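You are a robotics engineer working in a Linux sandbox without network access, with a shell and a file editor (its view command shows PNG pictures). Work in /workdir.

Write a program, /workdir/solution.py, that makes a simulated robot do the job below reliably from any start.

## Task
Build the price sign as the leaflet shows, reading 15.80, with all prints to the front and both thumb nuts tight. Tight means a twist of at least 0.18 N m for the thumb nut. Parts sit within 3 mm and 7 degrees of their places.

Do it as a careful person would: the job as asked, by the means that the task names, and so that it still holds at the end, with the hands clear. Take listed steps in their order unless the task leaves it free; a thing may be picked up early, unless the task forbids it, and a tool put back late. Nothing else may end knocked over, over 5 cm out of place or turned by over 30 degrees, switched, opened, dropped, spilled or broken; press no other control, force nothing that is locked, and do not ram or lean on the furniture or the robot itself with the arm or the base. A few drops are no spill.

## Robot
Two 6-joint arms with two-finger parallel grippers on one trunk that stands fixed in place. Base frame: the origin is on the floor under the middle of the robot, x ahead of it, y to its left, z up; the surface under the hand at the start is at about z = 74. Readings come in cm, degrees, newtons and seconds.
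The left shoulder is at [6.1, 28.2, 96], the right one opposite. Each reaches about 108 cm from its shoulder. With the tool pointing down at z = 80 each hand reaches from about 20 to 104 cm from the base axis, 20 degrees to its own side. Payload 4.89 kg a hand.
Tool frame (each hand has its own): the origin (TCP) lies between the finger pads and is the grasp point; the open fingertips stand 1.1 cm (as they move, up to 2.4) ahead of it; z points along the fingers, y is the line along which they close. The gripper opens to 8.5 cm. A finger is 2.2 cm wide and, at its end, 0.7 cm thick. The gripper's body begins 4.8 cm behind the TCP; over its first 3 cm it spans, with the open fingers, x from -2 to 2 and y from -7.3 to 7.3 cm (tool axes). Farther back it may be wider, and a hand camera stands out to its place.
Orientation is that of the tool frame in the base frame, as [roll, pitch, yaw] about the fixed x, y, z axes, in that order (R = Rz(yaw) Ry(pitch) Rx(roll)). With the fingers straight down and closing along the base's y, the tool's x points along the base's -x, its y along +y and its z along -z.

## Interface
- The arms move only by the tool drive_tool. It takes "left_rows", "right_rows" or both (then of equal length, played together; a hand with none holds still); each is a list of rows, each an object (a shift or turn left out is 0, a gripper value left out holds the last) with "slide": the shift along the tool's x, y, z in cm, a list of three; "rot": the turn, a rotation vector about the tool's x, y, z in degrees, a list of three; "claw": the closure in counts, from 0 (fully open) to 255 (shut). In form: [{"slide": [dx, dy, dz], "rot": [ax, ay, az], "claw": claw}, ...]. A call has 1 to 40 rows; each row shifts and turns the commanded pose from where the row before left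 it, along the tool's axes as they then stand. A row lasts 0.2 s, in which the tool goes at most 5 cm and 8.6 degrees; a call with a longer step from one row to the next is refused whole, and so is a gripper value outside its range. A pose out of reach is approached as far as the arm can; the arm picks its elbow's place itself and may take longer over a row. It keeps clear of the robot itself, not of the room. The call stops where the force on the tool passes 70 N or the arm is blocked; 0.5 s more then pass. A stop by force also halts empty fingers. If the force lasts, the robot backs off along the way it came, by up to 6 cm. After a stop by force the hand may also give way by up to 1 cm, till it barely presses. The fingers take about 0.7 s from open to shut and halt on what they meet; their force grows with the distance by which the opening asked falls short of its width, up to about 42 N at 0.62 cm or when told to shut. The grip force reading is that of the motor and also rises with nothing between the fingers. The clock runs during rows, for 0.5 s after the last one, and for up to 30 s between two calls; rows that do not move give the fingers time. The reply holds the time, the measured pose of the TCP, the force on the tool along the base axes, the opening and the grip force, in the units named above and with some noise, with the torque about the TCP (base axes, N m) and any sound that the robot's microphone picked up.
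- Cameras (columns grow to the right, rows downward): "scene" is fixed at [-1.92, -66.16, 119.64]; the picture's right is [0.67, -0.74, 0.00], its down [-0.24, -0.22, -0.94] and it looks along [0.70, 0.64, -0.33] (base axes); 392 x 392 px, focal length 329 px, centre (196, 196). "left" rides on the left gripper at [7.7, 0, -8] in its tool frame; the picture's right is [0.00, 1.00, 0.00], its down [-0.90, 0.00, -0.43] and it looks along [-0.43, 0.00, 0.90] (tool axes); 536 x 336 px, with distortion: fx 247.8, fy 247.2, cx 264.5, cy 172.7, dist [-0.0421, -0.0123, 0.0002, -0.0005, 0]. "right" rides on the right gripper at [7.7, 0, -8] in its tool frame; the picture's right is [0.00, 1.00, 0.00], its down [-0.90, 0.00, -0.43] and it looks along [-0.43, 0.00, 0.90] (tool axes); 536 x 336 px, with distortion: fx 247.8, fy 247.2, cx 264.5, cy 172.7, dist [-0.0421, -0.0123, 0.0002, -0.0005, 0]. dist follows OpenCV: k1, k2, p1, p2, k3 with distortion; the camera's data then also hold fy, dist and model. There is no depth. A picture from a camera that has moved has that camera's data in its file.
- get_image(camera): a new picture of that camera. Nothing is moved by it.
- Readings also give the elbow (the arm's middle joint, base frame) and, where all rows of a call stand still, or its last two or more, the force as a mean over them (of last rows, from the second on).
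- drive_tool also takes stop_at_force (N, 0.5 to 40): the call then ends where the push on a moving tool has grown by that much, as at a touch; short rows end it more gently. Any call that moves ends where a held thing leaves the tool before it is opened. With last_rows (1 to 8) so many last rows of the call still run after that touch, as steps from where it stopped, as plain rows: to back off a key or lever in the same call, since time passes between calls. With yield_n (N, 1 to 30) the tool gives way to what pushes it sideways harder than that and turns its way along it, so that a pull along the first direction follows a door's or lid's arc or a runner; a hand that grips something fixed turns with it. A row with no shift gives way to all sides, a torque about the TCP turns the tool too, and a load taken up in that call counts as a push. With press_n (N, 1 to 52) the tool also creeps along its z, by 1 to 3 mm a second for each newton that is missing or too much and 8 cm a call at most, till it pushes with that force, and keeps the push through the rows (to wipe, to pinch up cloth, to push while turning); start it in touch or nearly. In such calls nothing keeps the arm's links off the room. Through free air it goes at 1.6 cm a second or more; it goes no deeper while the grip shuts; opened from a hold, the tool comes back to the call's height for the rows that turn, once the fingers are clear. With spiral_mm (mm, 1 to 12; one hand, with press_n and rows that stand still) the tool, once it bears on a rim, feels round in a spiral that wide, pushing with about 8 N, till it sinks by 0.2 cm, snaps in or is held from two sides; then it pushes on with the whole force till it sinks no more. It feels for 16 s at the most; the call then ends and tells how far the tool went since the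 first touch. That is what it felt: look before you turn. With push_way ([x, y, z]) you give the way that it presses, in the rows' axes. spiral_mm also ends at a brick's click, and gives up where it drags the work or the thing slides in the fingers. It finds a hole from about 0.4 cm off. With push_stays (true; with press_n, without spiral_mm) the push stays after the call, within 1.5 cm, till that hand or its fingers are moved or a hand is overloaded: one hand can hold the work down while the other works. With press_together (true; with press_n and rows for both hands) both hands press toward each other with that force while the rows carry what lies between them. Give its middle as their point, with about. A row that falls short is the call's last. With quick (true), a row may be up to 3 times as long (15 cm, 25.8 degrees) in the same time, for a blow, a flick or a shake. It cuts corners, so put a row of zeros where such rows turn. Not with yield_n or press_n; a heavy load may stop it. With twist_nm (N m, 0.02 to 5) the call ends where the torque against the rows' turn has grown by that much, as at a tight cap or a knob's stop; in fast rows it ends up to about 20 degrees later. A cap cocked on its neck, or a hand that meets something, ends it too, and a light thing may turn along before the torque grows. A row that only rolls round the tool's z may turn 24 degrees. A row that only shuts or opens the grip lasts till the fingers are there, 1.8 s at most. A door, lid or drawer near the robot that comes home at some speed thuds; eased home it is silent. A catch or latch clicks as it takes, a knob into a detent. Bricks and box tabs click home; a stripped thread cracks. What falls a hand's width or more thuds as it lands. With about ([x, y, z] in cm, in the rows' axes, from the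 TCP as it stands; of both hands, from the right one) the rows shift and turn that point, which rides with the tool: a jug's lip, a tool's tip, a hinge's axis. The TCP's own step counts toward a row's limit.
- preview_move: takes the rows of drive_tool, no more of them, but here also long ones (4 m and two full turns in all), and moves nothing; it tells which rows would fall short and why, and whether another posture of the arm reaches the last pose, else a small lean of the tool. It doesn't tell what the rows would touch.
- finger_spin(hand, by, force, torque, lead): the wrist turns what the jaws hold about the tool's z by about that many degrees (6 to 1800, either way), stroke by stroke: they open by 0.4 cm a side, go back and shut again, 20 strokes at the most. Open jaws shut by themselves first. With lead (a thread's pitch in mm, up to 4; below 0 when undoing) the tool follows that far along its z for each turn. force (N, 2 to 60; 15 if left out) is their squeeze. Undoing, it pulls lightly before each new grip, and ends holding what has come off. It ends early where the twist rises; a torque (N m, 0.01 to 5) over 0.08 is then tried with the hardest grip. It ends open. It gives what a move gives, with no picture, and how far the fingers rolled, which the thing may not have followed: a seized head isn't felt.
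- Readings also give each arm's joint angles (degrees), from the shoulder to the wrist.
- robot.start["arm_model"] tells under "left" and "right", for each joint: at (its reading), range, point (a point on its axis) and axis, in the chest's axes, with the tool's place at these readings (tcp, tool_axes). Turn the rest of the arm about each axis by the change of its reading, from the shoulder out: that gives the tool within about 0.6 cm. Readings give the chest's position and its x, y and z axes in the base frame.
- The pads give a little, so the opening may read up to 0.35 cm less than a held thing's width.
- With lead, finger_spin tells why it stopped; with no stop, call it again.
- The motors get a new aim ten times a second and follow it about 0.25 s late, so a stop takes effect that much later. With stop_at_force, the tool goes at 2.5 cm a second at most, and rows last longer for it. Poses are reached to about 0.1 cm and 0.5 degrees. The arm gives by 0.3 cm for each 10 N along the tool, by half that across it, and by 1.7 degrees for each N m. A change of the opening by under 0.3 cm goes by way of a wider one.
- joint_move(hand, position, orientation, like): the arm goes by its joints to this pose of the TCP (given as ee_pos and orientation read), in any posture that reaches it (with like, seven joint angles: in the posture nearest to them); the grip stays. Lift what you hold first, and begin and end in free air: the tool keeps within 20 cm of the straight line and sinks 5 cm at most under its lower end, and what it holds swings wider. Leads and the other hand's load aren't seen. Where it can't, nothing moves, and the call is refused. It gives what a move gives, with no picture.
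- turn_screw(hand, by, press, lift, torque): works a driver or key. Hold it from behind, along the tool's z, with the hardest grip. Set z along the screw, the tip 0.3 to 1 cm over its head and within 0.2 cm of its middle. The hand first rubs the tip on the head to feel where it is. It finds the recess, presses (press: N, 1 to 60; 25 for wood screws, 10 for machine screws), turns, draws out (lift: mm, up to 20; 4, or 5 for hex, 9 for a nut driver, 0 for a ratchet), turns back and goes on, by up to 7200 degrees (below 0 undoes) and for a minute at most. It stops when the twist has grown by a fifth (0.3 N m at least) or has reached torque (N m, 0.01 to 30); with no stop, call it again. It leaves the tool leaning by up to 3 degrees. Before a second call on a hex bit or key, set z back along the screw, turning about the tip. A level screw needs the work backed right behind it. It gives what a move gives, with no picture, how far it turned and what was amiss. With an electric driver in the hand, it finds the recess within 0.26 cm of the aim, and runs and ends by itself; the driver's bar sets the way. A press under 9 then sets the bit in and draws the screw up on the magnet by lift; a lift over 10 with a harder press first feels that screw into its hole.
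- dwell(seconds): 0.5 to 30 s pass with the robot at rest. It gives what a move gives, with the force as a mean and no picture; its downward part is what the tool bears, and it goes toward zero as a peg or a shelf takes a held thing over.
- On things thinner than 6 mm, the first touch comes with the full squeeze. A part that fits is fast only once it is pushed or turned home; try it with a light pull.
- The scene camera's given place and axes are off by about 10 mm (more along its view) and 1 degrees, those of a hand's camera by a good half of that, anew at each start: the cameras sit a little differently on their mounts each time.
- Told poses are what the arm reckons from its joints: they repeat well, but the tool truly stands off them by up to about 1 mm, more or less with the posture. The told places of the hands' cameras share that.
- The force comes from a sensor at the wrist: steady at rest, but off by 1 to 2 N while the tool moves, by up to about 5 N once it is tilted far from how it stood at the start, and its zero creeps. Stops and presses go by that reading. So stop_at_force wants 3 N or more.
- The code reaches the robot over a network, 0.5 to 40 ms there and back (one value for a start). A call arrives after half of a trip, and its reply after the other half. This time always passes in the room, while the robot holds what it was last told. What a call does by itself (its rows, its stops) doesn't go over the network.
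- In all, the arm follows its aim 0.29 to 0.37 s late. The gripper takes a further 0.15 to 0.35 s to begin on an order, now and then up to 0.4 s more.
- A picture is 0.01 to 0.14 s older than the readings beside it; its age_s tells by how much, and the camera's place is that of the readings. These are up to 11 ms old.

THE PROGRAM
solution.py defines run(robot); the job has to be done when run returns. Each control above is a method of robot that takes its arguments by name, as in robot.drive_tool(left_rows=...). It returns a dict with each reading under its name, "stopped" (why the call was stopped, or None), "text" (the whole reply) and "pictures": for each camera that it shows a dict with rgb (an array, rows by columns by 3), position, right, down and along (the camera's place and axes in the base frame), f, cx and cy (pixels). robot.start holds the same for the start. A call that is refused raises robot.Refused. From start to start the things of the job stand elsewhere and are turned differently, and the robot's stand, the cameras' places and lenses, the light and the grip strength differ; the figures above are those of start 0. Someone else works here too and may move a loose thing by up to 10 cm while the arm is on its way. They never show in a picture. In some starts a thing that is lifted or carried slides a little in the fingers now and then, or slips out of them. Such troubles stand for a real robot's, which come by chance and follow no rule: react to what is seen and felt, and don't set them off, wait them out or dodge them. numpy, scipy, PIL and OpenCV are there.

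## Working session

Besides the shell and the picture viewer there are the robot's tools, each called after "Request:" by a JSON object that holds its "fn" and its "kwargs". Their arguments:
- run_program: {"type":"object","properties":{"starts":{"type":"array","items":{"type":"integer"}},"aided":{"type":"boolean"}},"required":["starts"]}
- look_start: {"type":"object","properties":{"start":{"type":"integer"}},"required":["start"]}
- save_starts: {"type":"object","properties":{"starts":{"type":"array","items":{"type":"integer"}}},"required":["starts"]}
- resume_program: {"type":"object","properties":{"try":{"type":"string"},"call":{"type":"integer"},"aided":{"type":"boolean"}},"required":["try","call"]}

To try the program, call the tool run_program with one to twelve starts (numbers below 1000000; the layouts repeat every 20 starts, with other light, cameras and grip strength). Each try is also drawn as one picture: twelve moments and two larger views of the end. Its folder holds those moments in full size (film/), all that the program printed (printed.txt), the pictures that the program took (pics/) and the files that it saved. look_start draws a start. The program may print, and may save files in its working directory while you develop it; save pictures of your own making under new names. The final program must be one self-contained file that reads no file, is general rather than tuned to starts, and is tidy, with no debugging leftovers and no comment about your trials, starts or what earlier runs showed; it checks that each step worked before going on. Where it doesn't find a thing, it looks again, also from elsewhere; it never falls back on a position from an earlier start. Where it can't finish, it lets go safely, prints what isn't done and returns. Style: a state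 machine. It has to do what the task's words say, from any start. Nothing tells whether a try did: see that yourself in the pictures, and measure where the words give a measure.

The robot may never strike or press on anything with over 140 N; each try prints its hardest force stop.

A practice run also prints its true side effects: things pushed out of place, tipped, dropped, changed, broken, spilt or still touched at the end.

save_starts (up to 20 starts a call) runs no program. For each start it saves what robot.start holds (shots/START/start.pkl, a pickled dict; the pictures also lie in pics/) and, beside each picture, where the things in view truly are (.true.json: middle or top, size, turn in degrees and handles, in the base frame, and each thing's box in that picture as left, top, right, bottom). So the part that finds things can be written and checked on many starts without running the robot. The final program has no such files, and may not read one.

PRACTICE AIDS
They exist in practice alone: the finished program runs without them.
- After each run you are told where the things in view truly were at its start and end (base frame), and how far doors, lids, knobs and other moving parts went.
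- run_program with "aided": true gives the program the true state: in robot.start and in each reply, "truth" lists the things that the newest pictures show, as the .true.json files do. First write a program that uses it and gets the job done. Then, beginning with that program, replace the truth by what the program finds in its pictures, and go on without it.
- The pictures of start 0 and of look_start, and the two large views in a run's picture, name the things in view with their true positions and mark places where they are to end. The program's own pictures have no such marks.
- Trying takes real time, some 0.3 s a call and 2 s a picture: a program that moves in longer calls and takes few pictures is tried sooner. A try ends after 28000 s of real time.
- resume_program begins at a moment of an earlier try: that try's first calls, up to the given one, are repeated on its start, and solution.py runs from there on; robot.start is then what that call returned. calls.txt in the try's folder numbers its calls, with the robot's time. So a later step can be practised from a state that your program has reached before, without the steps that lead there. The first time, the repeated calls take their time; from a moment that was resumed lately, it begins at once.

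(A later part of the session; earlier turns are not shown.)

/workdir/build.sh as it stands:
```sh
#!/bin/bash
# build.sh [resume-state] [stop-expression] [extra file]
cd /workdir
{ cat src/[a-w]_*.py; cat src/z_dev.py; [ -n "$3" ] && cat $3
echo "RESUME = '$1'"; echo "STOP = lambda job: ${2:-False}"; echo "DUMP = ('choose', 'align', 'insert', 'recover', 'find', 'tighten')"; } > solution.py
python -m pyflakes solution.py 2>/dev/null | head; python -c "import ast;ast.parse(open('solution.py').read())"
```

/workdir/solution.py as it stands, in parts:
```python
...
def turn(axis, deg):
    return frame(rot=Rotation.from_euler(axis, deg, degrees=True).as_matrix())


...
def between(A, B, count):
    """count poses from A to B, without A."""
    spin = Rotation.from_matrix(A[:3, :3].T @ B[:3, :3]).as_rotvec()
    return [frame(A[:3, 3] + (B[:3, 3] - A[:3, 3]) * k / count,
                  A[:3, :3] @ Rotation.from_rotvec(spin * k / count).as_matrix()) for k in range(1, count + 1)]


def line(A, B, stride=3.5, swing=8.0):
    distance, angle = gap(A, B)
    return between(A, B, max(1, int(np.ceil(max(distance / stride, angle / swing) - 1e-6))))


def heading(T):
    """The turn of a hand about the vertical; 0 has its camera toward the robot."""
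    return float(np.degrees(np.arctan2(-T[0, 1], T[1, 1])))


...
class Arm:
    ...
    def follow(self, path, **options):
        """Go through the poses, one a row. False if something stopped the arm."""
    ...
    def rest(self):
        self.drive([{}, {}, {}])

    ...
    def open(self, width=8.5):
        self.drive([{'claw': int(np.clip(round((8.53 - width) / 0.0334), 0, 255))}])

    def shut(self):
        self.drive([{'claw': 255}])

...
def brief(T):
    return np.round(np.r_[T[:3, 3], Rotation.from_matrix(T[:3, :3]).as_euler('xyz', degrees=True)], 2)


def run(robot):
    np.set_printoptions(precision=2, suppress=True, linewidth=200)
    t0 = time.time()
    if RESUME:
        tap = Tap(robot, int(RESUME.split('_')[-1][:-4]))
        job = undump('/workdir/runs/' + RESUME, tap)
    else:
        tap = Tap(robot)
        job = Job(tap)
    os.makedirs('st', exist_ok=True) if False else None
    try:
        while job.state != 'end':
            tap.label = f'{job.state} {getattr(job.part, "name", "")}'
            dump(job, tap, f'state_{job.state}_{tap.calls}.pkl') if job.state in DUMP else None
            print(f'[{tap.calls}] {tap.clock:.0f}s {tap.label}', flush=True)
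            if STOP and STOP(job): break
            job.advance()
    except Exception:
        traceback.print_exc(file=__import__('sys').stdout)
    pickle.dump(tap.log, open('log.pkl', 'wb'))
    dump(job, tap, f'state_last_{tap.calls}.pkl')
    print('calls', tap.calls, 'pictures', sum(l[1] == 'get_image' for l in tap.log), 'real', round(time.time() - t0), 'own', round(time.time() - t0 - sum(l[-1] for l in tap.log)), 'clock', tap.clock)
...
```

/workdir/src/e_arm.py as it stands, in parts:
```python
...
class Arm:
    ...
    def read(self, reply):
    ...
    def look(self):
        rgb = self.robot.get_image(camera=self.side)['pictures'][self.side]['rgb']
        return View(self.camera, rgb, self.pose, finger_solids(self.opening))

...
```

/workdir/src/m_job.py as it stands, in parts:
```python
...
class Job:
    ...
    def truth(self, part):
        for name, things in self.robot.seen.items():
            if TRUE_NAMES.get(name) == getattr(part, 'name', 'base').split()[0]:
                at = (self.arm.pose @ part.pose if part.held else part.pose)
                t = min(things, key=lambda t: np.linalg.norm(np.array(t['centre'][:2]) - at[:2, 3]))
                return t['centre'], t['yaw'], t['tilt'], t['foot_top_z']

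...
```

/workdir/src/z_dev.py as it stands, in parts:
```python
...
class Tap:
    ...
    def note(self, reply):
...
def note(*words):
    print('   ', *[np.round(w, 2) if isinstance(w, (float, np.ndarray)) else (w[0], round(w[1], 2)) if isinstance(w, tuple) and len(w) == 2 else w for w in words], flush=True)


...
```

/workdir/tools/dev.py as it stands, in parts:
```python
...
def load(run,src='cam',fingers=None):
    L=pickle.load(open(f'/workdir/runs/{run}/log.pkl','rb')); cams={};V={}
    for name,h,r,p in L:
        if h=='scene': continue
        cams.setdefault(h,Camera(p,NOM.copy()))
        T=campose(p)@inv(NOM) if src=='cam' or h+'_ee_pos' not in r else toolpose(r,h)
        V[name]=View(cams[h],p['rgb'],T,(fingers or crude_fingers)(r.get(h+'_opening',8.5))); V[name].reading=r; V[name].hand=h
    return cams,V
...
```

```bash
cd /workdir; head -62 runs/010_start0/printed.txt | cut -c1-230; ls runs/010_start0 | tail -8
```

```text
[2] 0s survey 
[5] 0s calibrate 
    base [ 70.73  -1.78  73.97  -0.17  -0.02 -87.62] (377, 0.97) (572, 0.93) (386, 0.98) (383, 0.97) (573, 0.94) (394, 0.98) ([70.8, -1.8, 76.2], -88.0, 0, [74.0, 78.4])
    left [  7.64   0.32  -7.24 -25.7    0.16  89.71]
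    right [  6.97  -0.25  -7.5  -26.32  -0.4   89.74]
[19] 31s choose 
[19] 31s find 1
    found [ 55.66  26.39  74.81  -0.03  -0.   -74.92] (30, 0.65) ([55.7, 26.4, 78.3], -75.0, 0, [74.8, 81.8])
[21] 34s pick 1
    option 180 0 [  3.57 107.6    1.95 109.52]
    option 0 0 [  3.57 -72.39   1.95 -70.48]
    above [ 55.72  26.38  74.78  -0.06   0.04 -74.63] (13, 0.38) ([55.7, 26.4, 78.3], -75.0, 0, [74.8, 81.8])
    gripped 0.88 41.7 [-0.3  0.   0.4] [ 0.01 -0.04 -0.01] [-0.02 -0.04  0.03 -0.    0.1  -0.13]
    lifted 0.88 41.8 [ 0.2  0.4 -0.5] None
[30] 47s align 1
    held [  0.1   -0.02   6.85 179.9   -0.49  -0.02] (30, 0.88) [0.09 0.01 0.05] base [ 70.74  -1.82  73.95  -0.18  -0.02 -87.67] (269, 0.97) [0.02 0.   0.02]
       in room [ 70.36   7.91  78.8   -0.1    0.59 -87.68] ([70.4, 8.1, 82.2], -88.0, 0, [78.7, 85.7]) ([70.8, -1.8, 76.2], -88.0, 0, [74.0, 78.4])
    held [  0.14  -0.03   6.82 179.9   -0.4   -0.04] (21, 0.84) [0.09 0.01 0.05] base [ 70.75  -1.8   73.93  -0.19  -0.02 -87.68] (274, 0.97) [0.02 0.   0.01]
       in room [ 70.38   7.97  77.36  -0.2   -0.2  -87.66] ([70.4, 8.2, 80.7], -88.0, 1, [77.2, 84.2]) ([70.8, -1.8, 76.2], -88.0, 0, [74.0, 78.4])
[42] 59s insert 1
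    start [ 0.1  0.1 -0.1] [-0.03 -0.02  1.82 -0.01 -0.18  0.02]
    stopped stopped in row 19 (left hand): the force on the tool changed by as much as was asked; the commanded pose now lies on the row's line, as far along as the tool got [ 0.4 -0.7  0.2] [-0.03  0.02  0.  ] [ 0.09 -0.02  0.2  
    rest [ 0.3 -0.3  0.5] [0.02 0.02 0.  ] [ 0.1  -0.02  0.2  -0.01 -0.48  0.02] 
[45] 66s release 1
    placed [-0.    0.04  0.01 -0.06 -0.13  0.37] (18, 0.78) ([70.4, 8.1, 79.1], -88.0, 0, [75.6, 82.6])
[48] 68s choose 1
[48] 68s find 5
    found [ 73.91  18.85  74.81  -0.02   0.   -91.51] (30, 0.65) ([73.9, 18.9, 78.3], -91.0, 0, [74.8, 81.8])
[50] 72s pick 5
    option 180 0 [  3.57  96.54   1.87 112.49]
    option 0 0 [  3.57 -83.45   1.87 -67.51]
    above [ 73.97  18.83  74.78   0.02   0.   -91.26] (15, 0.44) ([73.9, 18.9, 78.3], -91.0, 0, [74.8, 81.8])
    gripped 0.88 42.0 [0.1 0.1 0. ] [-0.01  0.01 -0.01] [-0.02  0.01 -0.02  0.2   0.   -0.06]
    lifted 0.88 41.7 [ 0.1  0.4 -0.9] None
[58] 83s align 5
    held [   0.05    0.01    7.02 -180.     -0.43    0.01] (7, 0.35) [0.05 0.02 0.06] base [ 70.73  -1.81  73.95  -0.2   -0.02 -87.67] (295, 0.98) [0.03 0.   0.02]
       in room [ 70.57   4.04  78.66   0.1    0.83 -87.71] ([70.6, 4.1, 82.2], -88.0, 1, [78.7, 85.7]) ([70.8, -1.8, 76.2], -88.0, 0, [74.0, 78.4])
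    held [  0.08  -0.     7.01 179.99  -0.32  -0.  ] (12, 0.6) [0.1  0.01 0.09] base [ 70.71  -1.76  73.94  -0.2   -0.02 -87.7 ] (309, 0.98) [0.02 0.   0.01]
       in room [ 70.54   3.95  77.38  -0.41  -0.18 -87.7 ] ([70.6, 4.0, 80.9], -88.0, 1, [77.4, 84.4]) ([70.8, -1.8, 76.2], -88.0, 0, [74.0, 78.4])
[70] 95s insert 5
    start [ 0.1  0.2 -0.8] [-0.01  0.03  1.82 -0.11 -0.16 -0.  ]
    stopped stopped in row 22 (left hand): the force on the tool changed by as much as was asked; the commanded pose now lies on the row's line, as far along as the tool got [0.1 0.3 0.9] [-0.02 -0.01 -0.01] [ 0.09  0.    0.04 -0.
    rest [0.1 0.6 0.5] [-0.04  0.    0.  ] [ 0.1   0.    0.04 -0.11 -0.16 -0.  ] 
[73] 102s release 5
    placed [ 0.16 -0.    0.26  0.4  -0.05 -0.33] (51, 1.0) ([70.5, 4.0, 79.1], -88.0, 0, [75.6, 82.6])
[76] 105s choose 5
[76] 105s find .
    found [ 57.42  20.05  74.81  -0.01   0.02 -74.52] (18, 0.53) ([57.5, 20.0, 78.3], -75.0, 0, [74.8, 81.8])
[78] 108s pick .
    option 180 0 [  3.57 114.73   1.23 114.7 ]
    option 0 0 [  3.57 -65.26   1.23 -65.29]
    above [ 57.41  20.02  74.8   -0.09   0.02 -75.51] (13, 0.54) ([57.5, 20.0, 78.3], -75.0, 0, [74.8, 81.8])
    gripped 0.8 41.7 [1.8 0.8 0.1] [-0.04 -0.03  0.  ] [-0.02  0.02  0.04  0.3  -0.2   0.19]
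    lifted 0.8 41.3 [ 0.3  0.2 -0.7] None
[86] 120s align .
    held [   0.14    0.      6.97 -179.99   -0.29    0.  ] (21, 0.88) [0.09 0.01 0.09] base [ 70.73  -1.79  73.96  -0.2   -0.01 -87.68] (308, 0.98) [0.02 0.   0.01]
       in room [ 70.6    0.72  78.69   0.01   0.19 -87.5 ] ([70.6, 0.8, 82.2], -88.0, 0, [78.7, 85.7]) ([70.8, -1.8, 76.2], -88.0, 0, [74.0, 78.4])
    held [   0.17    0.      6.96 -179.98   -0.13    0.  ] (24, 0.92) [0.09 0.01 0.09] base [ 70.76  -1.78  73.95  -0.2    0.   -87.68] (314, 0.97) [0.02 0.   0.01]
       in room [ 70.62   0.79  77.44   0.02   0.03 -87.5 ] ([70.6, 0.9, 80.9], -87.0, 0, [77.4, 84.4]) ([70.8, -1.8, 76.2], -88.0, 0, [74.0, 78.4])
[101] 135s insert .
    start [ 0.2  0.3 -0.4] [-0.04 -0.01  1.82  0.22  0.02  0.18]
    stopped stopped in row 22 (left hand): the force on the tool changed by as much as was asked; the commanded pose now lies on the row's line, as far along as the tool got [0.4 0.3 1.1] [-0.09  0.03  0.  ] [ 0.07 -0.04  0.05  0.
state_insert_130.pkl
state_insert_156.pkl
state_insert_183.pkl
state_insert_215.pkl
state_insert_247.pkl
state_insert_42.pkl
state_insert_70.pkl
state_last_253.pkl
```

```bash
cd /workdir; ./build.sh "010_start0/state_last_253.pkl" "job.state=='release' and job.part.name=='nut a'"
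```

```text
(no output)
```

Request:
{"fn": "resume_program", "kwargs": {"try": "010_start0", "call": 253, "aided": true}}

```text
start 0: the program ran to its end; ended at 547 s after 108 calls; force stops 0; side effects: ps nut0 is still touched; picture: runs/011_start0/film.png
truly, at the start (base frame, cm): sign base middle [70.8, -1.8, 76.2], turned -88.0 degrees; number one tile middle [55.7, 26.4, 78.3], turned -75.0 degrees; number five tile middle [73.9, 18.9, 78.3], turned -91.0 degrees; decimal point tile middle [57.5, 20.0, 78.3], turned -75.0 degrees; number eight tile middle [74.4, 38.6, 78.3], turned -91.0 degrees; number zero tile middle [54.0, 32.8, 78.3], turned -75.0 degrees; unit tile middle [74.3, 32.0, 78.3], turned -91.0 degrees; grooved post middle [65.4, -35.3, 84.0], turned -103.0 degrees; grooved post middle [63.9, -42.2, 84.0], turned 77.0 degrees; middle bar middle [54.1, -4.4, 74.7], turned 111.0 degrees; name board middle [84.3, -31.1, 78.4], turned -87.0 degrees; top rail middle [80.1, 5.6, 75.3], turned -88.0 degrees; offer star middle [86.4, 24.2, 79.2], turned -97.0 degrees; thumb nut middle [54.8, -20.9, 74.8], turned -142.0 degrees; thumb nut middle [76.8, -21.3, 74.8], turned -175.0 degrees; number six tile middle [52.2, 39.1, 78.3], turned -75.0 degrees
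truly, at the end (base frame, cm): sign base middle [70.8, -1.8, 76.2], turned -88.0 degrees; number one tile middle [70.4, 8.1, 79.1], turned -88.0 degrees; number five tile middle [70.5, 4.0, 79.1], turned -88.0 degrees; decimal point tile middle [70.6, 0.9, 79.1], turned -88.0 degrees; number eight tile middle [70.7, -2.3, 79.1], turned -88.0 degrees; number zero tile middle [70.9, -6.4, 79.1], turned -88.0 degrees; unit tile middle [71.1, -10.9, 79.1], turned -88.0 degrees; grooved post middle [70.2, 11.5, 84.8], turned -88.0 degrees; grooved post middle [71.3, -15.0, 84.8], turned 92.0 degrees; middle bar middle [70.7, -1.7, 83.5], turned -88.0 degrees; name board middle [70.8, -1.8, 87.8], turned -88.0 degrees; top rail middle [70.7, -1.7, 92.9], turned -88.0 degrees; offer star middle [86.4, 24.2, 79.2], turned -97.0 degrees; thumb nut middle [70.3, 11.5, 94.2], turned -88.0 degrees; thumb nut middle [76.8, -21.3, 74.8], turned -175.0 degrees; number three tile middle [74.1, 25.5, 78.3], turned -91.0 degrees
.22   0.   -87.69] (43, 1.0) [0.5  0.02 0.1 ]
       in room [ 70.7   -1.77  94.59  -0.48   0.11 -87.43] ([70.8, -1.8, 95.9], -88.0, 1, [94.3, 97.5]) ([70.8, -1.8, 76.2], -88.0, 0, [74.0, 78.4])
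[323] 492s insert rail
    start [ 0.1  0.5 -0.7] [ 0.02 -0.03  3.02  0.04 -0.3  -0.15]
    stopped stopped in row 34 (right hand): the force on the tool changed by as much as was asked; the commanded pose now lies on the row's line, as far along as the tool got [0.6 0.  1.7] [-0.32  0.03  0.05] [-0.05 -0.07  0.   -0.26 -0.7  -0.15]
    rest [0.4 0.3 1.2] [-0.33  0.01  0.03] [-0.03 -0.06  0.04 -0.06 -0.5  -0.15] 
[326] 502s release rail
    placed [-0.1  -0.07 -0.2   0.68  0.43 -0.09] (158, 0.99) ([70.7, -1.7, 92.9], -88.0, 0, [91.6, 94.2])
[329] 505s choose rail
[329] 505s find nut a
    found [  54.72  -20.87   73.99   -0.02   -0.   -141.75] (46, 0.92) ([54.8, -20.9, 74.8], -142.0, 0, [74.0, 75.6])
[331] 510s pick nut a
    option 180 0 [  1.63 -29.43   1.17 -61.73]
    option 180 1 [  1.63 -29.43   1.17 118.26]
    option 0 0 [  1.63 150.57   1.17 118.26]
    option 0 1 [  1.63 150.57   1.17 -61.73]
    above [  54.69  -20.85   73.98   -0.04   -0.02 -141.61] (47, 0.81) ([54.8, -20.9, 74.8], -142.0, 0, [74.0, 75.6])
    gripped 2.6 42.2 [0.2 0.2 0.1] [-0.01  0.05  0.01] [ 0.01  0.01 -0.01  0.1   0.1   0.09]
    lifted 2.6 41.5 [ 0.   0.5 -0.6] None
[341] 524s align nut a
    held [   0.02    0.01    2.71 -179.99    0.08    0.  ] (34, 0.71) [0.04 0.01 0.05] base [ 70.69  -1.84  74.01  -0.22   0.   -87.73] (65, 1.0) [0.03 0.02 0.06]
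       in room [ 70.15  11.47  96.1    0.11   0.42 -87.6 ] ([70.2, 11.5, 97.0], -88.0, 1, [96.1, 97.8]) ([70.8, -1.8, 76.2], -88.0, 0, [74.0, 78.4])
    held [   0.04    0.02    2.69 -179.99    0.14    0.  ] (36, 0.77) [0.05 0.01 0.05] base [ 70.66  -1.83  74.    -0.22  -0.   -87.72] (68, 1.0) [0.04 0.02 0.06]
       in room [ 70.27  11.44  94.63  -0.29   0.06 -87.6 ] ([70.4, 11.5, 95.5], -88.0, 1, [94.6, 96.3]) ([70.8, -1.8, 76.2], -88.0, 0, [74.0, 78.4])
[358] 541s insert nut a
    start [0.6 0.2 0. ] [ 0.04 -0.03  1.73 -0.07  0.06  0.12]
    stopped stopped in row 17 (right hand): the force on the tool changed by as much as was asked; the commanded pose now lies on the row's line, as far along as the tool got [0.4 0.4 1. ] [-0.05  0.02  0.03] [-0.    0.01  0.56  0.03  0.06 -0.38]
    rest [0.4 0.8 0.4] [-0.1   0.06  0.03] [-0.    0.02  0.56  0.03  0.06 -0.38] 
[361] 547s release nut a
calls 361 pictures 19 real 109 own 2 clock 547.2
```

```bash
cd /workdir; head -58 runs/011_start0/printed.txt | sed 's/stopped in row \([0-9]*\).*tool got/row \1/' | cut -c1-210; ls runs/011_start0/pics | tr '\n' ' ' | sed 's/[0-9]*_[a-z]*.json//g'
```

```text
[253] 361s find bar
    found [ 54.03  -4.44  73.95  -0.33  -0.03 111.54] (232, 0.96) ([54.1, -4.4, 74.7], 111.0, 0, [74.0, 75.4])
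[255] 365s pick bar
    option 180 0 [  1.36  93.8    1.75 -70.63]
    option 180 1 [  1.36  93.8    1.75 109.37]
    option 0 0 [  1.36 -86.2    1.75 109.37]
    option 0 1 [  1.36 -86.2    1.75 -70.63]
    above [ 54.05  -4.41  74.03  -0.66   0.03 111.51] (167, 0.86) ([54.1, -4.4, 74.7], 111.0, 0, [74.0, 75.4])
    gripped 1.8 41.7 [-0.3  0.5  0.3] [ 0.01 -0.03  0.01] [ 0.01  0.06 -0.01 -0.   -0.1  -0.09]
    lifted 1.8 41.9 [-0.4  0.3 -1.2] None
[265] 378s align bar
    held [  -0.      0.03    2.7  -179.96    0.71    0.05] (115, 1.0) [0.15 0.   0.03] base [ 70.65  -1.81  74.1   -0.21   0.01 -87.69] (88, 1.0) [0.5  0.01 0.05]
       in room [ 70.64  -1.72  95.84  -0.36  -0.61 -87.64] ([70.7, -1.7, 96.7], -88.0, 0, [96.0, 97.4]) ([70.8, -1.8, 76.2], -88.0, 0, [74.0, 78.4])
    held [  -0.      0.03    2.71 -179.96    0.69    0.04] (129, 0.98) [0.15 0.   0.03] base [ 70.63  -1.8   74.04  -0.21   0.01 -87.67] (113, 1.0) [0.04 0.01 0.04]
       in room [ 70.71  -1.8   92.25  -0.16   0.11 -87.64] ([70.8, -1.8, 93.1], -88.0, 1, [92.2, 93.9]) ([70.8, -1.8, 76.2], -88.0, 0, [74.0, 78.4])
[272] 389s insert bar
    start [-0.1  0.2 -1.1] [-0.02 -0.06  9.56  0.06  0.11  0.03]
    stopped row 20 [0.2 0.2 1.8] [-0.32  0.02  0.02] [-0.08  0.01  0.07  0.16 -0.39  0.03]
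    rest [0.2 0.  0.8] [-0.25  0.03  0.02] [-0.09  0.01  0.08  0.16 -0.29  0.03] 
[277] 414s release bar
    placed [ 0.   -0.03  0.04  0.04 -1.05  0.09] (146, 0.98) ([70.7, -1.7, 83.5], -88.0, 0, [82.8, 84.2])
[280] 416s choose bar
[280] 416s find board
    found [ 84.19 -31.08  74.77   0.11   0.07 -86.54] (116, 0.74) ([84.3, -31.1, 78.4], -87.0, 0, [74.8, 82.0])
[282] 421s pick board
    option 180 0 [  3.7  -95.32   4.94 -70.63]
    option 0 0 [  3.7   84.68   4.94 109.37]
    above [ 84.19 -31.08  74.77   0.13   0.07 -86.55] (83, 0.99) ([84.3, -31.1, 78.4], -87.0, 0, [74.8, 82.0])
    gripped 0.4 37.8 [ 0.4  0.4 -0.4] [-0.04  0.06  0.02] [-0.04 -0.01 -0.06  0.2  -0.1  -0.05]
    lifted 0.4 38.4 [ 0.   0.2 -0.9] None
[290] 433s align board
    held [   0.05    0.02    7.23 -179.86   -0.     -0.  ] (33, 1.0) [0.15 0.01 0.1 ] base [ 70.66  -1.81  74.05  -0.21   0.01 -87.66] (156, 0.99) [0.03 0.01 0.05]
       in room [ 70.62  -1.86  95.94  -0.26   0.6  -87.6 ] ([70.7, -1.9, 99.6], -88.0, 1, [95.8, 103.3]) ([70.8, -1.8, 76.2], -88.0, 0, [74.0, 78.4])
    held [   0.05    0.02    7.22 -179.85   -0.01   -0.  ] (33, 1.0) [0.15 0.01 0.1 ] base [ 70.7   -1.73  74.01  -0.22   0.   -87.66] (154, 0.97) [0.03 0.01 0.05]
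       in room [ 70.69  -1.84  92.21  -0.25  -0.09 -87.6 ] ([70.8, -1.9, 95.8], -88.0, 0, [92.2, 99.5]) ([70.8, -1.8, 76.2], -88.0, 0, [74.0, 78.4])
[296] 441s insert board
    start [ 0.2  0.2 -1. ] [ 0.03 -0.03  8.18 -0.04 -0.09  0.06]
    stopped row 6 [0.2 0.5 0.5] [0.01 0.07 0.02] [ 0.   -0.07  0.17 -0.14  0.01  0.06]
    rest [0.3 0.6 0. ] [0.   0.07 0.03] [ 0.   -0.06  0.17 -0.04  0.01  0.06] 
[301] 463s release board
    placed [ 0.   -0.04  0.01  0.44  0.25  0.1 ] (58, 1.0) ([70.8, -1.8, 87.8], -88.0, 0, [84.2, 91.4])
[304] 466s choose board
[304] 466s find rail
    found [ 79.99   5.62  73.95  -0.19  -0.05 -87.62] (235, 0.72) ([80.1, 5.6, 75.3], -88.0, 0, [74.0, 76.6])
[306] 470s pick rail
    option 180 0 [  0.27 -68.39   2.35 -70.62]
    option 180 1 [  0.27 -68.39   2.35 109.38]
    option 0 0 [  0.27 111.61   2.35 109.38]
    option 0 1 [  0.27 111.61   2.35 -70.62]
    above [ 79.96   5.58  73.95  -0.37   0.05 -87.65] (257, 0.98) ([80.1, 5.6, 75.3], -88.0, 0, [74.0, 76.6])
    gripped 2.4 41.3 [0.4 0.1 0.2] [0.   0.07 0.01] [-0.04  0.01  0.05  0.2  -0.2  -0.25]
    lifted 2.4 41.9 [ 0.5  0.7 -1. ] None
[315] 483s align rail
    held [   0.09    0.02    2.51 -179.97    1.15   -0.03] (153, 0.91) [0.03 0.01 0.03] base [ 70.64  -1.73  74.01  -0.22   0.   -87.64] (43, 1.0) [0.5  0.02 0.1 ]
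       in room [ 70.67  -1.78  95.99   0.03  -1.05 -87.97] ([70.7, -1.8, 97.3], -88.0, 0, [96.0, 98.7]) ([70.8, -1.8, 76.2], -88.0, 0, [74.0, 78.4])
    held [   0.1     0.02    2.51 -179.98    1.29   -0.06] (154, 0.91) [0.03 0.01 0.03] base [ 70.66  -1.73  74.01  -0.22   0.   -87.69] (43, 1.0) [0.5  0.02 0.1 ]
       in room [ 70.7   -1.77  94.59  -0.48   0.11 -87.43] ([70.8, -1.8, 95.9], -88.0, 1, [94.3, 97.5]) ([70.8, -1.8, 76.2], -88.0, 0, [74.0, 78.4])
[323] 492s insert rail
 290_right.png  292_right.png  295_right.png  305_right.png  308_right.png  319_right.png  321_right.png  324_right.png  332_right.png  335_right.png  345_right.png  347_right.png  350_right.png  359_right.png  362_right.png  371_right.png  373_right.png  377_right.png  386_right.png  396_right.png 
```

View /workdir/runs/011_start0/film.png

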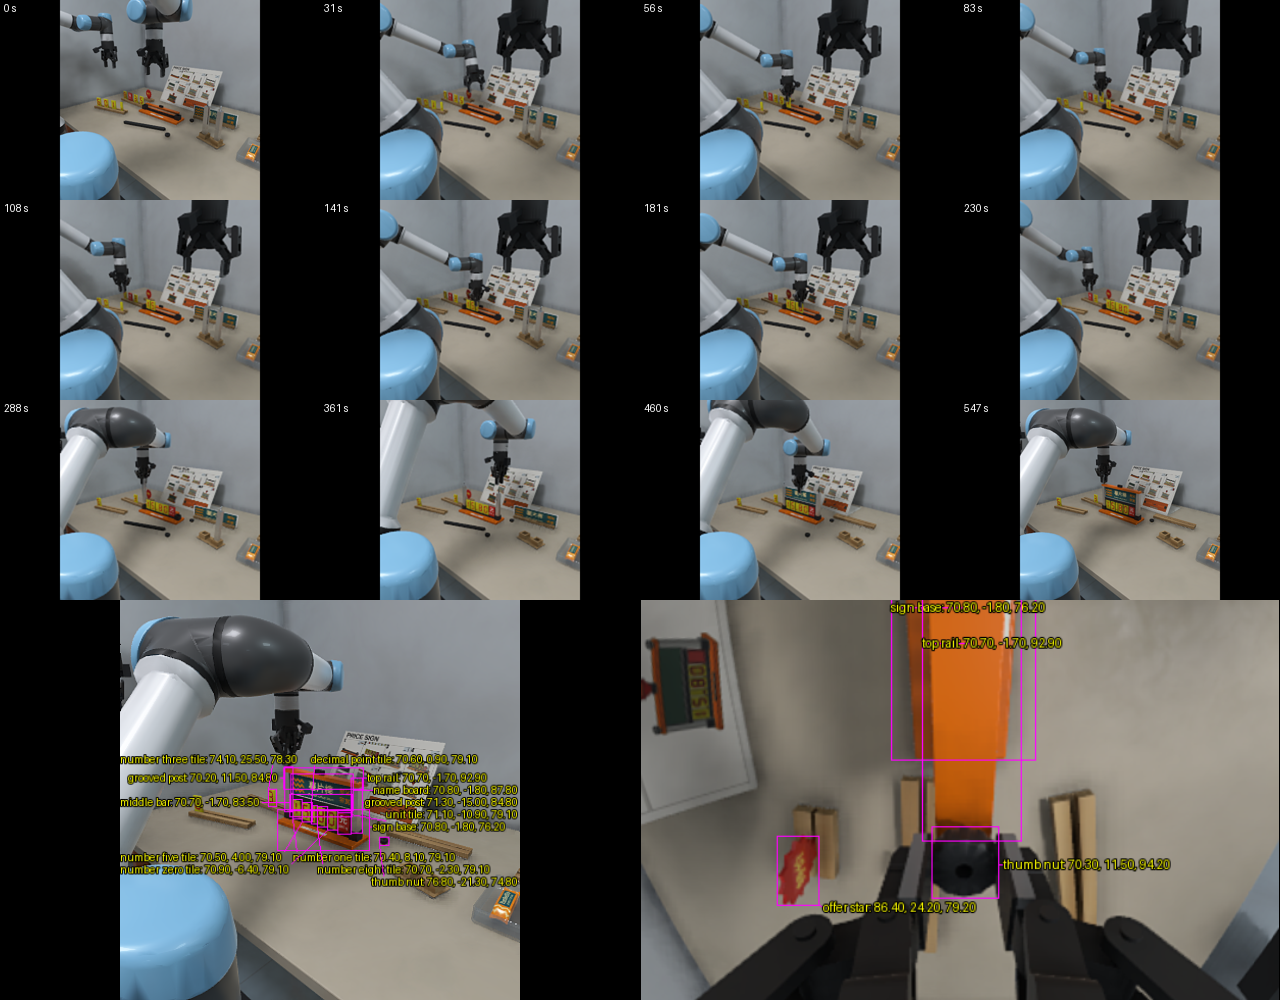

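```bash
cd /workdir; cat > x1.py <<'E'
def release(self):
    part, arm = self.part, self.arm
    for k in range(3):
        r = self.robot.finger_spin(hand=arm.side, by=1800, force=15, torque=0.25, lead=1.0)
        arm.read(r); arm.aim = arm.pose
        print(r['text'][:330].replace('\n', ' | '), '...', [ (k, r[k]) for k in r if k not in ('text', 'pictures', 'truth', 'chest axes', 'chest position') and not k.startswith('left')])
        arm.look()
        note(self.truth(part))
        if r['stopped']: break
    return 'end'
Job.release = release
E
./build.sh "011_start0/state_last_361.pkl" "False" x1.py; tail -3 runs/011_start0/calls.txt
```

```text
359 541.9 s drive_tool
360 546.0 s drive_tool
361 547.2 s drive_tool
```

Request:
{"fn": "resume_program", "kwargs": {"try": "011_start0", "call": 361, "aided": true}}

```text
start 0: the program ran to its end; ended at 707 s after 6 calls; force stops 0; side effects: none; picture: runs/012_start0/film.png
truly, at the start (base frame, cm): sign base middle [70.8, -1.8, 76.2], turned -88.0 degrees; number one tile middle [55.7, 26.4, 78.3], turned -75.0 degrees; number five tile middle [73.9, 18.9, 78.3], turned -91.0 degrees; decimal point tile middle [57.5, 20.0, 78.3], turned -75.0 degrees; number eight tile middle [74.4, 38.6, 78.3], turned -91.0 degrees; number zero tile middle [54.0, 32.8, 78.3], turned -75.0 degrees; unit tile middle [74.3, 32.0, 78.3], turned -91.0 degrees; grooved post middle [65.4, -35.3, 84.0], turned -103.0 degrees; grooved post middle [63.9, -42.2, 84.0], turned 77.0 degrees; middle bar middle [54.1, -4.4, 74.7], turned 111.0 degrees; name board middle [84.3, -31.1, 78.4], turned -87.0 degrees; top rail middle [80.1, 5.6, 75.3], turned -88.0 degrees; offer star middle [86.4, 24.2, 79.2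], turned -97.0 degrees; thumb nut middle [54.8, -20.9, 74.8], turned -142.0 degrees; thumb nut middle [76.8, -21.3, 74.8], turned -175.0 degrees; number six tile middle [52.2, 39.1, 78.3], turned -75.0 degrees
truly, at the end (base frame, cm): sign base middle [70.8, -1.8, 76.2], turned -88.0 degrees; number one tile middle [70.4, 8.1, 79.1], turned -88.0 degrees; number five tile middle [70.5, 4.0, 79.1], turned -88.0 degrees; decimal point tile middle [70.6, 0.9, 79.1], turned -88.0 degrees; number eight tile middle [70.7, -2.3, 79.1], turned -88.0 degrees; number zero tile middle [70.9, -6.4, 79.1], turned -88.0 degrees; unit tile middle [71.1, -10.9, 79.1], turned -88.0 degrees; grooved post middle [70.2, 11.5, 84.8], turned -89.0 degrees; grooved post middle [71.3, -15.0, 84.8], turned 92.0 degrees; middle bar middle [70.7, -1.7, 83.5], turned -88.0 degrees; name board middle [70.7, -1.8, 87.8], turned -87.0 degrees; top rail middle [70.8, -1.7, 92.9], turned -88.0 degrees; offer star middle [86.4, 24.2, 79.2], turned -97.0 degrees; thumb nut middle [70.2, 11.5, 93.6], turned -113.0 degrees; thumb nut middle [76.8, -21.3, 74.8], turned -175.0 degrees; number three tile middle [74.1, 25.5, 78.3], turned -91.0 degrees
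 -0.27] | left_torque: [-0.1, 0.04, 0.0] | left_opening: 2.36 | left_gripper_force: 0.0 | left_joint angles: [-38.3, -32.4, 0.0, 115.7, 83.3, 90.3, -38.0] | left_elbow: [-11.52, 27.3, 131.89] ... [('stopped', None), ('clock', 614.9), ('right_ee_pos', [70.31, 11.52, 95.75]), ('right_orientation', [-179.8, 0.0, 61.9]), ('right_ft_force', [0.2, 0.2, -0.3]), ('right_mean force', [0.21, 0.11, -0.16]), ('right_torque', [-0.01, 0.04, 0.03]), ('right_opening', 3.88), ('right_gripper_force', 0.1), ('right_joint angles', [30.5, 52.0, 0.0, 41.2, 93.1, 89.9, 148.6]), ('right_elbow', [34.49, -24.38, 122.2]), ('fingers rolled', 1110.0), ('strokes', 7)]
    ([70.2, 11.5, 93.9], -117.0, 0, [93.1, 94.7])
clock: 680.6 | left_ee_pos: [34.74, 47.79, 112.22] | left_orientation: [179.8, -0.2, -179.7] | left_ft_force: [0.4, 0.6, 0.2] | left_mean force: [0.44, 0.61, 0.47] | left_torque: [-0.09, 0.05, -0.02] | left_opening: 2.36 | left_gripper_force: 0.0 | left_joint angles: [-38.3, -32.4, 0.0, 115.7, 83.3, 90.3, -38.0] | left_elbow: [-11.52, 27.3, 131.8 ... [('stopped', None), ('clock', 680.6), ('right_ee_pos', [70.21, 11.48, 95.47]), ('right_orientation', [-179.5, -0.2, 62.0]), ('right_ft_force', [-0.1, 0.5, 0.2]), ('right_mean force', [-0.11, 0.34, -0.24]), ('right_torque', [-0.06, 0.0, 0.02]), ('right_opening', 3.88), ('right_gripper_force', 0.0), ('right_joint angles', [30.4, 51.8, 0.0, 42.0, 93.7, 89.5, 148.4]), ('right_elbow', [34.38, -24.5, 122.29]), ('fingers rolled', 900.0), ('strokes', 6)]
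    ([70.2, 11.5, 93.6], 64.0, 0, [92.8, 94.4])
clock: 706.6 | left_ee_pos: [34.74, 47.78, 112.22] | left_orientation: [179.8, -0.2, -179.7] | left_ft_force: [0.6, 0.4, -0.2] | left_mean force: [0.65, 0.36, -0.03] | left_torque: [-0.05, 0.07, 0.0] | left_opening: 2.36 | left_gripper_force: 0.2 | left_joint angles: [-38.3, -32.4, 0.0, 115.7, 83.3, 90.3, -38.0] | left_elbow: [-11.52, 27.3, 131.8 ... [('stopped', 'the twist at the wrist rose to the torque asked for'), ('clock', 706.6), ('right_ee_pos', [70.18, 11.51, 95.45]), ('right_orientation', [-179.4, -0.5, 110.1]), ('right_ft_force', [0.3, 0.4, -0.2]), ('right_mean force', [0.14, 0.42, -0.48]), ('right_torque', [-0.03, 0.05, 0.01]), ('right_opening', 3.88), ('right_gripper_force', 0.1), ('right_joint angles', [30.4, 52.0, 0.0, 41.5, 93.0, 89.4, 100.3]), ('right_elbow', [34.5, -24.4, 122.12]), ('fingers rolled', 140.0), ('strokes', 3)]
    ([70.2, 11.5, 93.6], -113.0, 0, [92.8, 94.4])
calls 367 pictures 3 real 125 own 0 clock 706.6
```

```bash
cd /workdir; python - <<'E'
import pickle
L=pickle.load(open('/workdir/runs/012_start0/log.pkl','rb'))
for l in L:
    if l[1]=='finger_spin': print([x for x in l[4]['text'].split('\n') if not x.startswith(('left','right','chest'))])
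E
cat > x1.py <<'E'
def release(self):
    part, arm = self.part, self.arm
    arm.shut(); arm.rest(); note(arm.opening, arm.force, arm.torque, brief(arm.pose))
    for k in range(14):
        arm.follow([arm.aim @ turn('z', 0.5)]); arm.rest()
        note(k, arm.force, arm.torque, brief(arm.pose))
        if abs(arm.torque[2]) > 0.3: break
    arm.open(4)
    arm.look(); note(self.truth(part))
    return 'end'
Job.release = release
E
python - <<'E'
import re
s=open('/workdir/x1.py').read()
open('/workdir/x1.py','w').write(s+"\nJob.end_ = None\n_adv=Job.advance\n")
E
./build.sh "012_start0/state_last_367.pkl" "False" x1.py; sed -i "s/        job = undump('\/workdir\/runs\/' + RESUME, tap)/&\n        job.state='release'/" solution.py
```

```text
['clock: 614.9', 'fingers rolled: 1110.0', 'strokes: 7']
['clock: 680.6', 'fingers rolled: 900.0', 'strokes: 6']
['clock: 706.6', 'fingers rolled: 140.0', 'strokes: 3', 'stopped: the twist at the wrist rose to the torque asked for']
```

Request:
{"fn": "resume_program", "kwargs": {"try": "012_start0", "call": 367, "aided": true}}

```text
start 0: the program ran to its end; ended at 741 s after 32 calls; force stops 0; side effects: none; picture: runs/013_start0/film.png
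truly, at the start (base frame, cm): sign base middle [70.8, -1.8, 76.2], turned -88.0 degrees; number one tile middle [55.7, 26.4, 78.3], turned -75.0 degrees; number five tile middle [73.9, 18.9, 78.3], turned -91.0 degrees; decimal point tile middle [57.5, 20.0, 78.3], turned -75.0 degrees; number eight tile middle [74.4, 38.6, 78.3], turned -91.0 degrees; number zero tile middle [54.0, 32.8, 78.3], turned -75.0 degrees; unit tile middle [74.3, 32.0, 78.3], turned -91.0 degrees; grooved post middle [65.4, -35.3, 84.0], turned -103.0 degrees; grooved post middle [63.9, -42.2, 84.0], turned 77.0 degrees; middle bar middle [54.1, -4.4, 74.7], turned 111.0 degrees; name board middle [84.3, -31.1, 78.4], turned -87.0 degrees; top rail middle [80.1, 5.6, 75.3], turned -88.0 degrees; offer star middle [86.4, 24.2, 79.2], turned -97.0 degrees; thumb nut middle [54.8, -20.9, 74.8], turned -142.0 degrees; thumb nut middle [76.8, -21.3, 74.8], turned -175.0 degrees; number six tile middle [52.2, 39.1, 78.3], turned -75.0 degrees
truly, at the end (base frame, cm): sign base middle [70.8, -1.8, 76.2], turned -88.0 degrees; number one tile middle [70.4, 8.1, 79.1], turned -88.0 degrees; number five tile middle [70.5, 4.0, 79.1], turned -88.0 degrees; decimal point tile middle [70.6, 0.9, 79.1], turned -88.0 degrees; number eight tile middle [70.7, -2.3, 79.1], turned -88.0 degrees; number zero tile middle [70.9, -6.4, 79.1], turned -88.0 degrees; unit tile middle [71.1, -10.9, 79.1], turned -88.0 degrees; grooved post middle [70.2, 11.5, 84.8], turned -90.0 degrees; grooved post middle [71.3, -15.0, 84.8], turned 92.0 degrees; middle bar middle [70.7, -1.7, 83.5], turned -88.0 degrees; name board middle [70.8, -1.8, 87.8], turned -88.0 degrees; top rail middle [70.7, -1.7, 92.9],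 turned -88.0 degrees; offer star middle [86.4, 24.2, 79.2], turned -97.0 degrees; thumb nut middle [70.2, 11.5, 93.6], turned -119.0 degrees; thumb nut middle [76.8, -21.3, 74.8], turned -175.0 degrees; number three tile middle [74.1, 25.5, 78.3], turned -91.0 degrees
[367] 707s release nut a
    2.6 [0.2 0.8 0.7] [-0.11  0.14  0.01] [  70.19   11.53   95.47 -179.4    -0.5   110.1 ]
    0 [ 0.6  1.1 -0.4] [-0.05 -0.08  0.06] [  70.19   11.53   95.47 -179.4    -0.5   109.7 ]
    1 [ 0.6  0.9 -0.6] [-0.09  0.04  0.09] [  70.2    11.54   95.47 -179.4    -0.5   109.3 ]
    2 [ 0.3  0.7 -0.6] [-0.09  0.02  0.12] [  70.2    11.54   95.47 -179.4    -0.5   108.9 ]
    3 [ 0.4  0.6 -0.8] [-0.07  0.02  0.13] [  70.21   11.54   95.47 -179.4    -0.5   108.4 ]
    4 [ 0.4  0.2 -0.4] [-0.02  0.04  0.13] [  70.21   11.54   95.47 -179.4    -0.5   108.  ]
    5 [ 0.3  0.4 -0.2] [-0.03  0.03  0.14] [  70.21   11.55   95.47 -179.4    -0.5   107.2 ]
    6 [ 0.3 -0.2  0.2] [0.04 0.01 0.12] [  70.22   11.55   95.47 -179.4    -0.5   106.9 ]
    7 [ 0.   0.4 -0.3] [-0.04  0.    0.14] [  70.22   11.55   95.47 -179.4    -0.5   106.5 ]
    8 [-0.1  0.5 -0.3] [-0.08  0.01  0.14] [  70.22   11.55   95.47 -179.4    -0.5   106.  ]
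    9 [ 0.6  0.5 -0.7] [-0.02  0.09  0.16] [  70.22   11.55   95.47 -179.4    -0.6   105.2 ]
    10 [ 0.3  0.5 -0.5] [-0.07  0.04  0.12] [  70.22   11.55   95.47 -179.5    -0.6   104.9 ]
    11 [-0.1  0.6 -0.5] [-0.1  -0.03  0.15] [  70.22   11.55   95.47 -179.5    -0.6   104.5 ]
    12 [-0.3  0.3 -0.3] [ 0.   -0.05  0.16] [  70.22   11.55   95.47 -179.5    -0.6   103.7 ]
    13 [-0.2  0.1  0. ] [ 0.   -0.03  0.13] [  70.22   11.55   95.47 -179.5    -0.6   103.4 ]
    ([70.2, 11.5, 93.6], -119.0, 0, [92.8, 94.4])
calls 399 pictures 1 real 34 own 0 clock 740.6
```

```bash
cd /workdir; cat > x1.py <<'E'
def release(self):
    part, arm = self.part, self.arm
    note([arm.rest() or arm.torque[2] for _ in range(5)])
    arm.shut(); arm.rest(); note(arm.opening, arm.force, arm.torque, brief(arm.pose))
    for k in range(30):
        arm.follow(line(arm.aim, arm.aim @ turn('z', 4))); t=[arm.torque[2]]
        for _ in range(2): arm.rest(); t.append(arm.torque[2])
        note(k, arm.force, np.array(t), brief(arm.pose), arm.text[-60:] if 'sound' in arm.text else '')
        if np.mean(t) > 0.33: break
    arm.look(); note(self.truth(part), self.truth(self.parts['post a']), self.truth(self.base))
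    arm.open(4)
    arm.look(); note(self.truth(part), self.truth(self.parts['post a']))
    return 'end'
Job.release = release
E
./build.sh "012_start0/state_last_367.pkl" "False" x1.py; sed -i "s/        job = undump('\/workdir\/runs\/' + RESUME, tap)/&\n        job.state='release'/" solution.py
```

```text
(no output)
```

Request:
{"fn": "resume_program", "kwargs": {"try": "012_start0", "call": 367, "aided": true}}

```text
start 0: the program ran to its end; ended at 754 s after 43 calls; force stops 0; side effects: none; picture: runs/014_start0/film.png
truly, at the start (base frame, cm): sign base middle [70.8, -1.8, 76.2], turned -88.0 degrees; number one tile middle [55.7, 26.4, 78.3], turned -75.0 degrees; number five tile middle [73.9, 18.9, 78.3], turned -91.0 degrees; decimal point tile middle [57.5, 20.0, 78.3], turned -75.0 degrees; number eight tile middle [74.4, 38.6, 78.3], turned -91.0 degrees; number zero tile middle [54.0, 32.8, 78.3], turned -75.0 degrees; unit tile middle [74.3, 32.0, 78.3], turned -91.0 degrees; grooved post middle [65.4, -35.3, 84.0], turned -103.0 degrees; grooved post middle [63.9, -42.2, 84.0], turned 77.0 degrees; middle bar middle [54.1, -4.4, 74.7], turned 111.0 degrees; name board middle [84.3, -31.1, 78.4], turned -87.0 degrees; top rail middle [80.1, 5.6, 75.3], turned -88.0 degrees; offer star middle [86.4, 24.2, 79.2], turned -97.0 degrees; thumb nut middle [54.8, -20.9, 74.8], turned -142.0 degrees; thumb nut middle [76.8, -21.3, 74.8], turned -175.0 degrees; number six tile middle [52.2, 39.1, 78.3], turned -75.0 degrees
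truly, at the end (base frame, cm): sign base middle [70.8, -1.8, 76.2], turned -88.0 degrees; number one tile middle [70.4, 8.1, 79.1], turned -88.0 degrees; number five tile middle [70.5, 4.0, 79.1], turned -88.0 degrees; decimal point tile middle [70.6, 0.9, 79.1], turned -88.0 degrees; number eight tile middle [70.7, -2.3, 79.1], turned -88.0 degrees; number zero tile middle [70.9, -6.4, 79.1], turned -88.0 degrees; unit tile middle [71.1, -10.9, 79.1], turned -88.0 degrees; grooved post middle [70.2, 11.5, 84.8], turned -90.0 degrees; grooved post middle [71.3, -15.0, 84.8], turned 92.0 degrees; middle bar middle [70.7, -1.7, 83.5], turned -88.0 degrees; name board middle [70.8, -1.8, 87.8], turned -88.0 degrees; top rail middle [70.8, -1.7, 92.9], turned -88.0 degrees; offer star middle [86.4, 24.2, 79.2], turned -97.0 degrees; thumb nut middle [70.2, 11.5, 93.6], turned -134.0 degrees; thumb nut middle [76.8, -21.3, 74.8], turned -175.0 degrees; number three tile middle [74.1, 25.5, 78.3], turned -91.0 degrees
[367] 707s release nut a
    [np.float64(0.02), np.float64(0.01), np.float64(0.03), np.float64(0.02), np.float64(0.01)]
    2.6 [0.  0.8 0.5] [-0.11  0.12 -0.01] [  70.17   11.51   95.46 -179.4    -0.5   110.1 ]
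    0 [ 0.8  0.8 -0.3] [0.25 0.15 0.1 ] [  70.18   11.52   95.46 -179.5    -0.5   106.4 ] 
    1 [ 0.5  0.4 -0.3] [0.2  0.13 0.12] [  70.19   11.52   95.46 -179.6    -0.6   102.5 ] 
    2 [-0.5  0.6  0.2] [0.11 0.1  0.08] [  70.21   11.54   95.46 -179.4    -0.5    98.2 ] 
    3 [-0.2 -0.2  0.1] [0.03 0.04 0.03] [  70.22   11.53   95.46 -179.4    -0.5    94.4 ] 
    4 [ 0.4  0.2 -0.6] [0.01 0.01 0.  ] [  70.24   11.54   95.46 -179.4    -0.3    90.2 ] 
    5 [-0.1  0.8 -0.2] [0.3  0.16 0.13] [  70.24   11.55   95.46 -179.5    -0.4    86.3 ] 
    6 [ 0.6  0.3 -0.4] [0.32 0.19 0.13] [  70.21   11.54   95.48 -179.5    -0.2    82.3 ] 
    7 [ 0.5 -0.3 -0.8] [0.37 0.21 0.15] [  70.23   11.55   95.48 -179.4    -0.     78.3 ] 
    8 [ 0.4  0.3 -0.2] [0.41 0.25 0.17] [  70.2    11.54   95.48 -179.5     0.     74.4 ] 
    9 [ 0.1 -0.2 -0.4] [0.46 0.28 0.2 ] [  70.21   11.54   95.48 -179.5    -0.1    70.5 ] 
    10 [ 0.6  1.1 -0.4] [0.52 0.31 0.24] [  70.2    11.54   95.48 -179.5     0.     66.3 ] 
    ([70.2, 11.5, 93.6], -135.0, 0, [92.8, 94.4]) ([70.2, 11.5, 84.8], -90.0, 0, [75.6, 94.0]) ([70.8, -1.8, 76.2], -88.0, 0, [74.0, 78.4])
    ([70.2, 11.5, 93.6], -134.0, 0, [92.8, 94.4]) ([70.2, 11.5, 84.8], -90.0, 0, [75.6, 94.0])
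calls 410 pictures 2 real 51 own 0 clock 754.4
```

```bash
cd /workdir; cat > x1.py <<'E'
def release(self):
    part, arm = self.part, self.arm
    arm.look(); print(self.robot.seen['thumb nut'])
    arm.shut(); arm.rest(); note(arm.opening, arm.force, arm.torque, brief(arm.pose))
    for limit in (0.1, 0.15, 0.2, 0.25, 0.3, 0.35, 0.4, 0.45, 0.5, 0.6):
        arm.open(3.6); arm.shut()
        t0 = arm.torque[2]; y0 = heading(arm.pose)
        arm.follow(between(arm.aim, arm.aim @ turn('z', 40), 40), twist_nm=limit); t=[t0, arm.torque[2]]; st = arm.stopped; tx = [x for x in arm.text.split('\n') if not x.startswith(('left','right','chest','clock','stopped'))]
        arm.rest(); t.append(arm.torque[2])
        arm.look()
        note(limit, np.array(t), 'rolled', round(y0 - heading(arm.pose), 1), self.truth(part)[1], self.truth(self.parts['post a'])[1], self.truth(self.base)[1], str(st)[:40], tx)
    arm.open(4)
    arm.look(); note(self.truth(part), self.truth(self.parts['post a']))
    return 'end'
Job.release = release
E
./build.sh "012_start0/state_last_367.pkl" "False" x1.py; sed -i "s/        job = undump('\/workdir\/runs\/' + RESUME, tap)/&\n        job.state='release'/" solution.py
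```

```text
(no output)
```

Request:
{"fn": "resume_program", "kwargs": {"try": "012_start0", "call": 367, "aided": true}}

```text
start 0: the program ran to its end; ended at 776 s after 55 calls; force stops 0; side effects: none; picture: runs/015_start0/film.png
truly, at the start (base frame, cm): sign base middle [70.8, -1.8, 76.2], turned -88.0 degrees; number one tile middle [55.7, 26.4, 78.3], turned -75.0 degrees; number five tile middle [73.9, 18.9, 78.3], turned -91.0 degrees; decimal point tile middle [57.5, 20.0, 78.3], turned -75.0 degrees; number eight tile middle [74.4, 38.6, 78.3], turned -91.0 degrees; number zero tile middle [54.0, 32.8, 78.3], turned -75.0 degrees; unit tile middle [74.3, 32.0, 78.3], turned -91.0 degrees; grooved post middle [65.4, -35.3, 84.0], turned -103.0 degrees; grooved post middle [63.9, -42.2, 84.0], turned 77.0 degrees; middle bar middle [54.1, -4.4, 74.7], turned 111.0 degrees; name board middle [84.3, -31.1, 78.4], turned -87.0 degrees; top rail middle [80.1, 5.6, 75.3], turned -88.0 degrees; offer star middle [86.4, 24.2, 79.2], turned -97.0 degrees; thumb nut middle [54.8, -20.9, 74.8], turned -142.0 degrees; thumb nut middle [76.8, -21.3, 74.8], turned -175.0 degrees; number six tile middle [52.2, 39.1, 78.3], turned -75.0 degrees
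truly, at the end (base frame, cm): sign base middle [70.8, -1.8, 76.2], turned -88.0 degrees; number one tile middle [70.4, 8.1, 79.1], turned -88.0 degrees; number five tile middle [70.5, 4.0, 79.1], turned -88.0 degrees; decimal point tile middle [70.6, 0.9, 79.1], turned -88.0 degrees; number eight tile middle [70.7, -2.3, 79.1], turned -88.0 degrees; number zero tile middle [70.9, -6.4, 79.1], turned -88.0 degrees; unit tile middle [71.1, -10.9, 79.1], turned -88.0 degrees; grooved post middle [70.2, 11.5, 84.8], turned -90.0 degrees; grooved post middle [71.3, -15.0, 84.8], turned 92.0 degrees; middle bar middle [70.7, -1.7, 83.5], turned -88.0 degrees; name board middle [70.8, -1.8, 87.8], turned -88.0 degrees; top rail middle [70.8, -1.7, 92.9], turned -88.0 degrees; offer star middle [86.4, 24.2, 79.2], turned -97.0 degrees; thumb nut middle [70.2, 11.5, 93.6], turned -140.0 degrees; thumb nut middle [76.8, -21.3, 74.8], turned -175.0 degrees; number three tile middle [74.1, 25.5, 78.3], turned -91.0 degrees
[367] 707s release nut a
[{'name': 'thumb nut', 'centre': [70.2, 11.5, 93.6], 'size': [2.6, 2.6, 1.6], 'yaw': -113.0, 'tilt': 0, 'foot_top_z': [92.8, 94.4]}, {'name': 'thumb nut', 'centre': [76.8, -21.3, 74.8], 'size': [2.6, 2.6, 1.6], 'yaw': -175.0, 'tilt': 0, 'foot_top_z': [74.0, 75.6]}]
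    2.6 [ 0.1  1.  -0.1] [-0.1   0.08  0.01] [  70.17   11.51   95.46 -179.4    -0.5   110.1 ]
    0.1 [ 0.01 -0.02 -0.01] rolled 0.8 -114.0 -90.0 -88.0 stopped in row 3 (right hand): the torqu []
    0.15 [0. 0. 0.] rolled 0.6 -114.0 -90.0 -88.0 stopped in row 3 (right hand): the torqu []
    0.2 [ 0.   -0.01  0.01] rolled 0.6 -114.0 -90.0 -88.0 stopped in row 3 (right hand): the torqu []
    0.25 [0.   0.   0.01] rolled 1.0 -114.0 -90.0 -88.0 stopped in row 3 (right hand): the torqu []
    0.3 [0.01 0.04 0.05] rolled 19.9 -116.0 -90.0 -88.0 stopped in row 22 (right hand): the torq []
    0.35 [0.01 0.09 0.09] rolled 3.8 -119.0 -90.0 -88.0 stopped in row 6 (right hand): the torqu []
    0.4 [0.01 0.11 0.09] rolled 3.4 -122.0 -90.0 -88.0 stopped in row 5 (right hand): the torqu []
    0.45 [0.01 0.02 0.02] rolled 5.2 -127.0 -90.0 -88.0 stopped in row 8 (right hand): the torqu []
    0.5 [0.   0.09 0.08] rolled 3.8 -131.0 -90.0 -88.0 stopped in row 7 (right hand): the torqu []
    0.6 [0.01 0.01 0.04] rolled 10.8 -140.0 -90.0 -88.0 stopped in row 14 (right hand): the torq []
    ([70.2, 11.5, 93.6], -140.0, 0, [92.8, 94.4]) ([70.2, 11.5, 84.8], -90.0, 0, [75.6, 94.0])
calls 422 pictures 12 real 85 own 0 clock 775.7
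```

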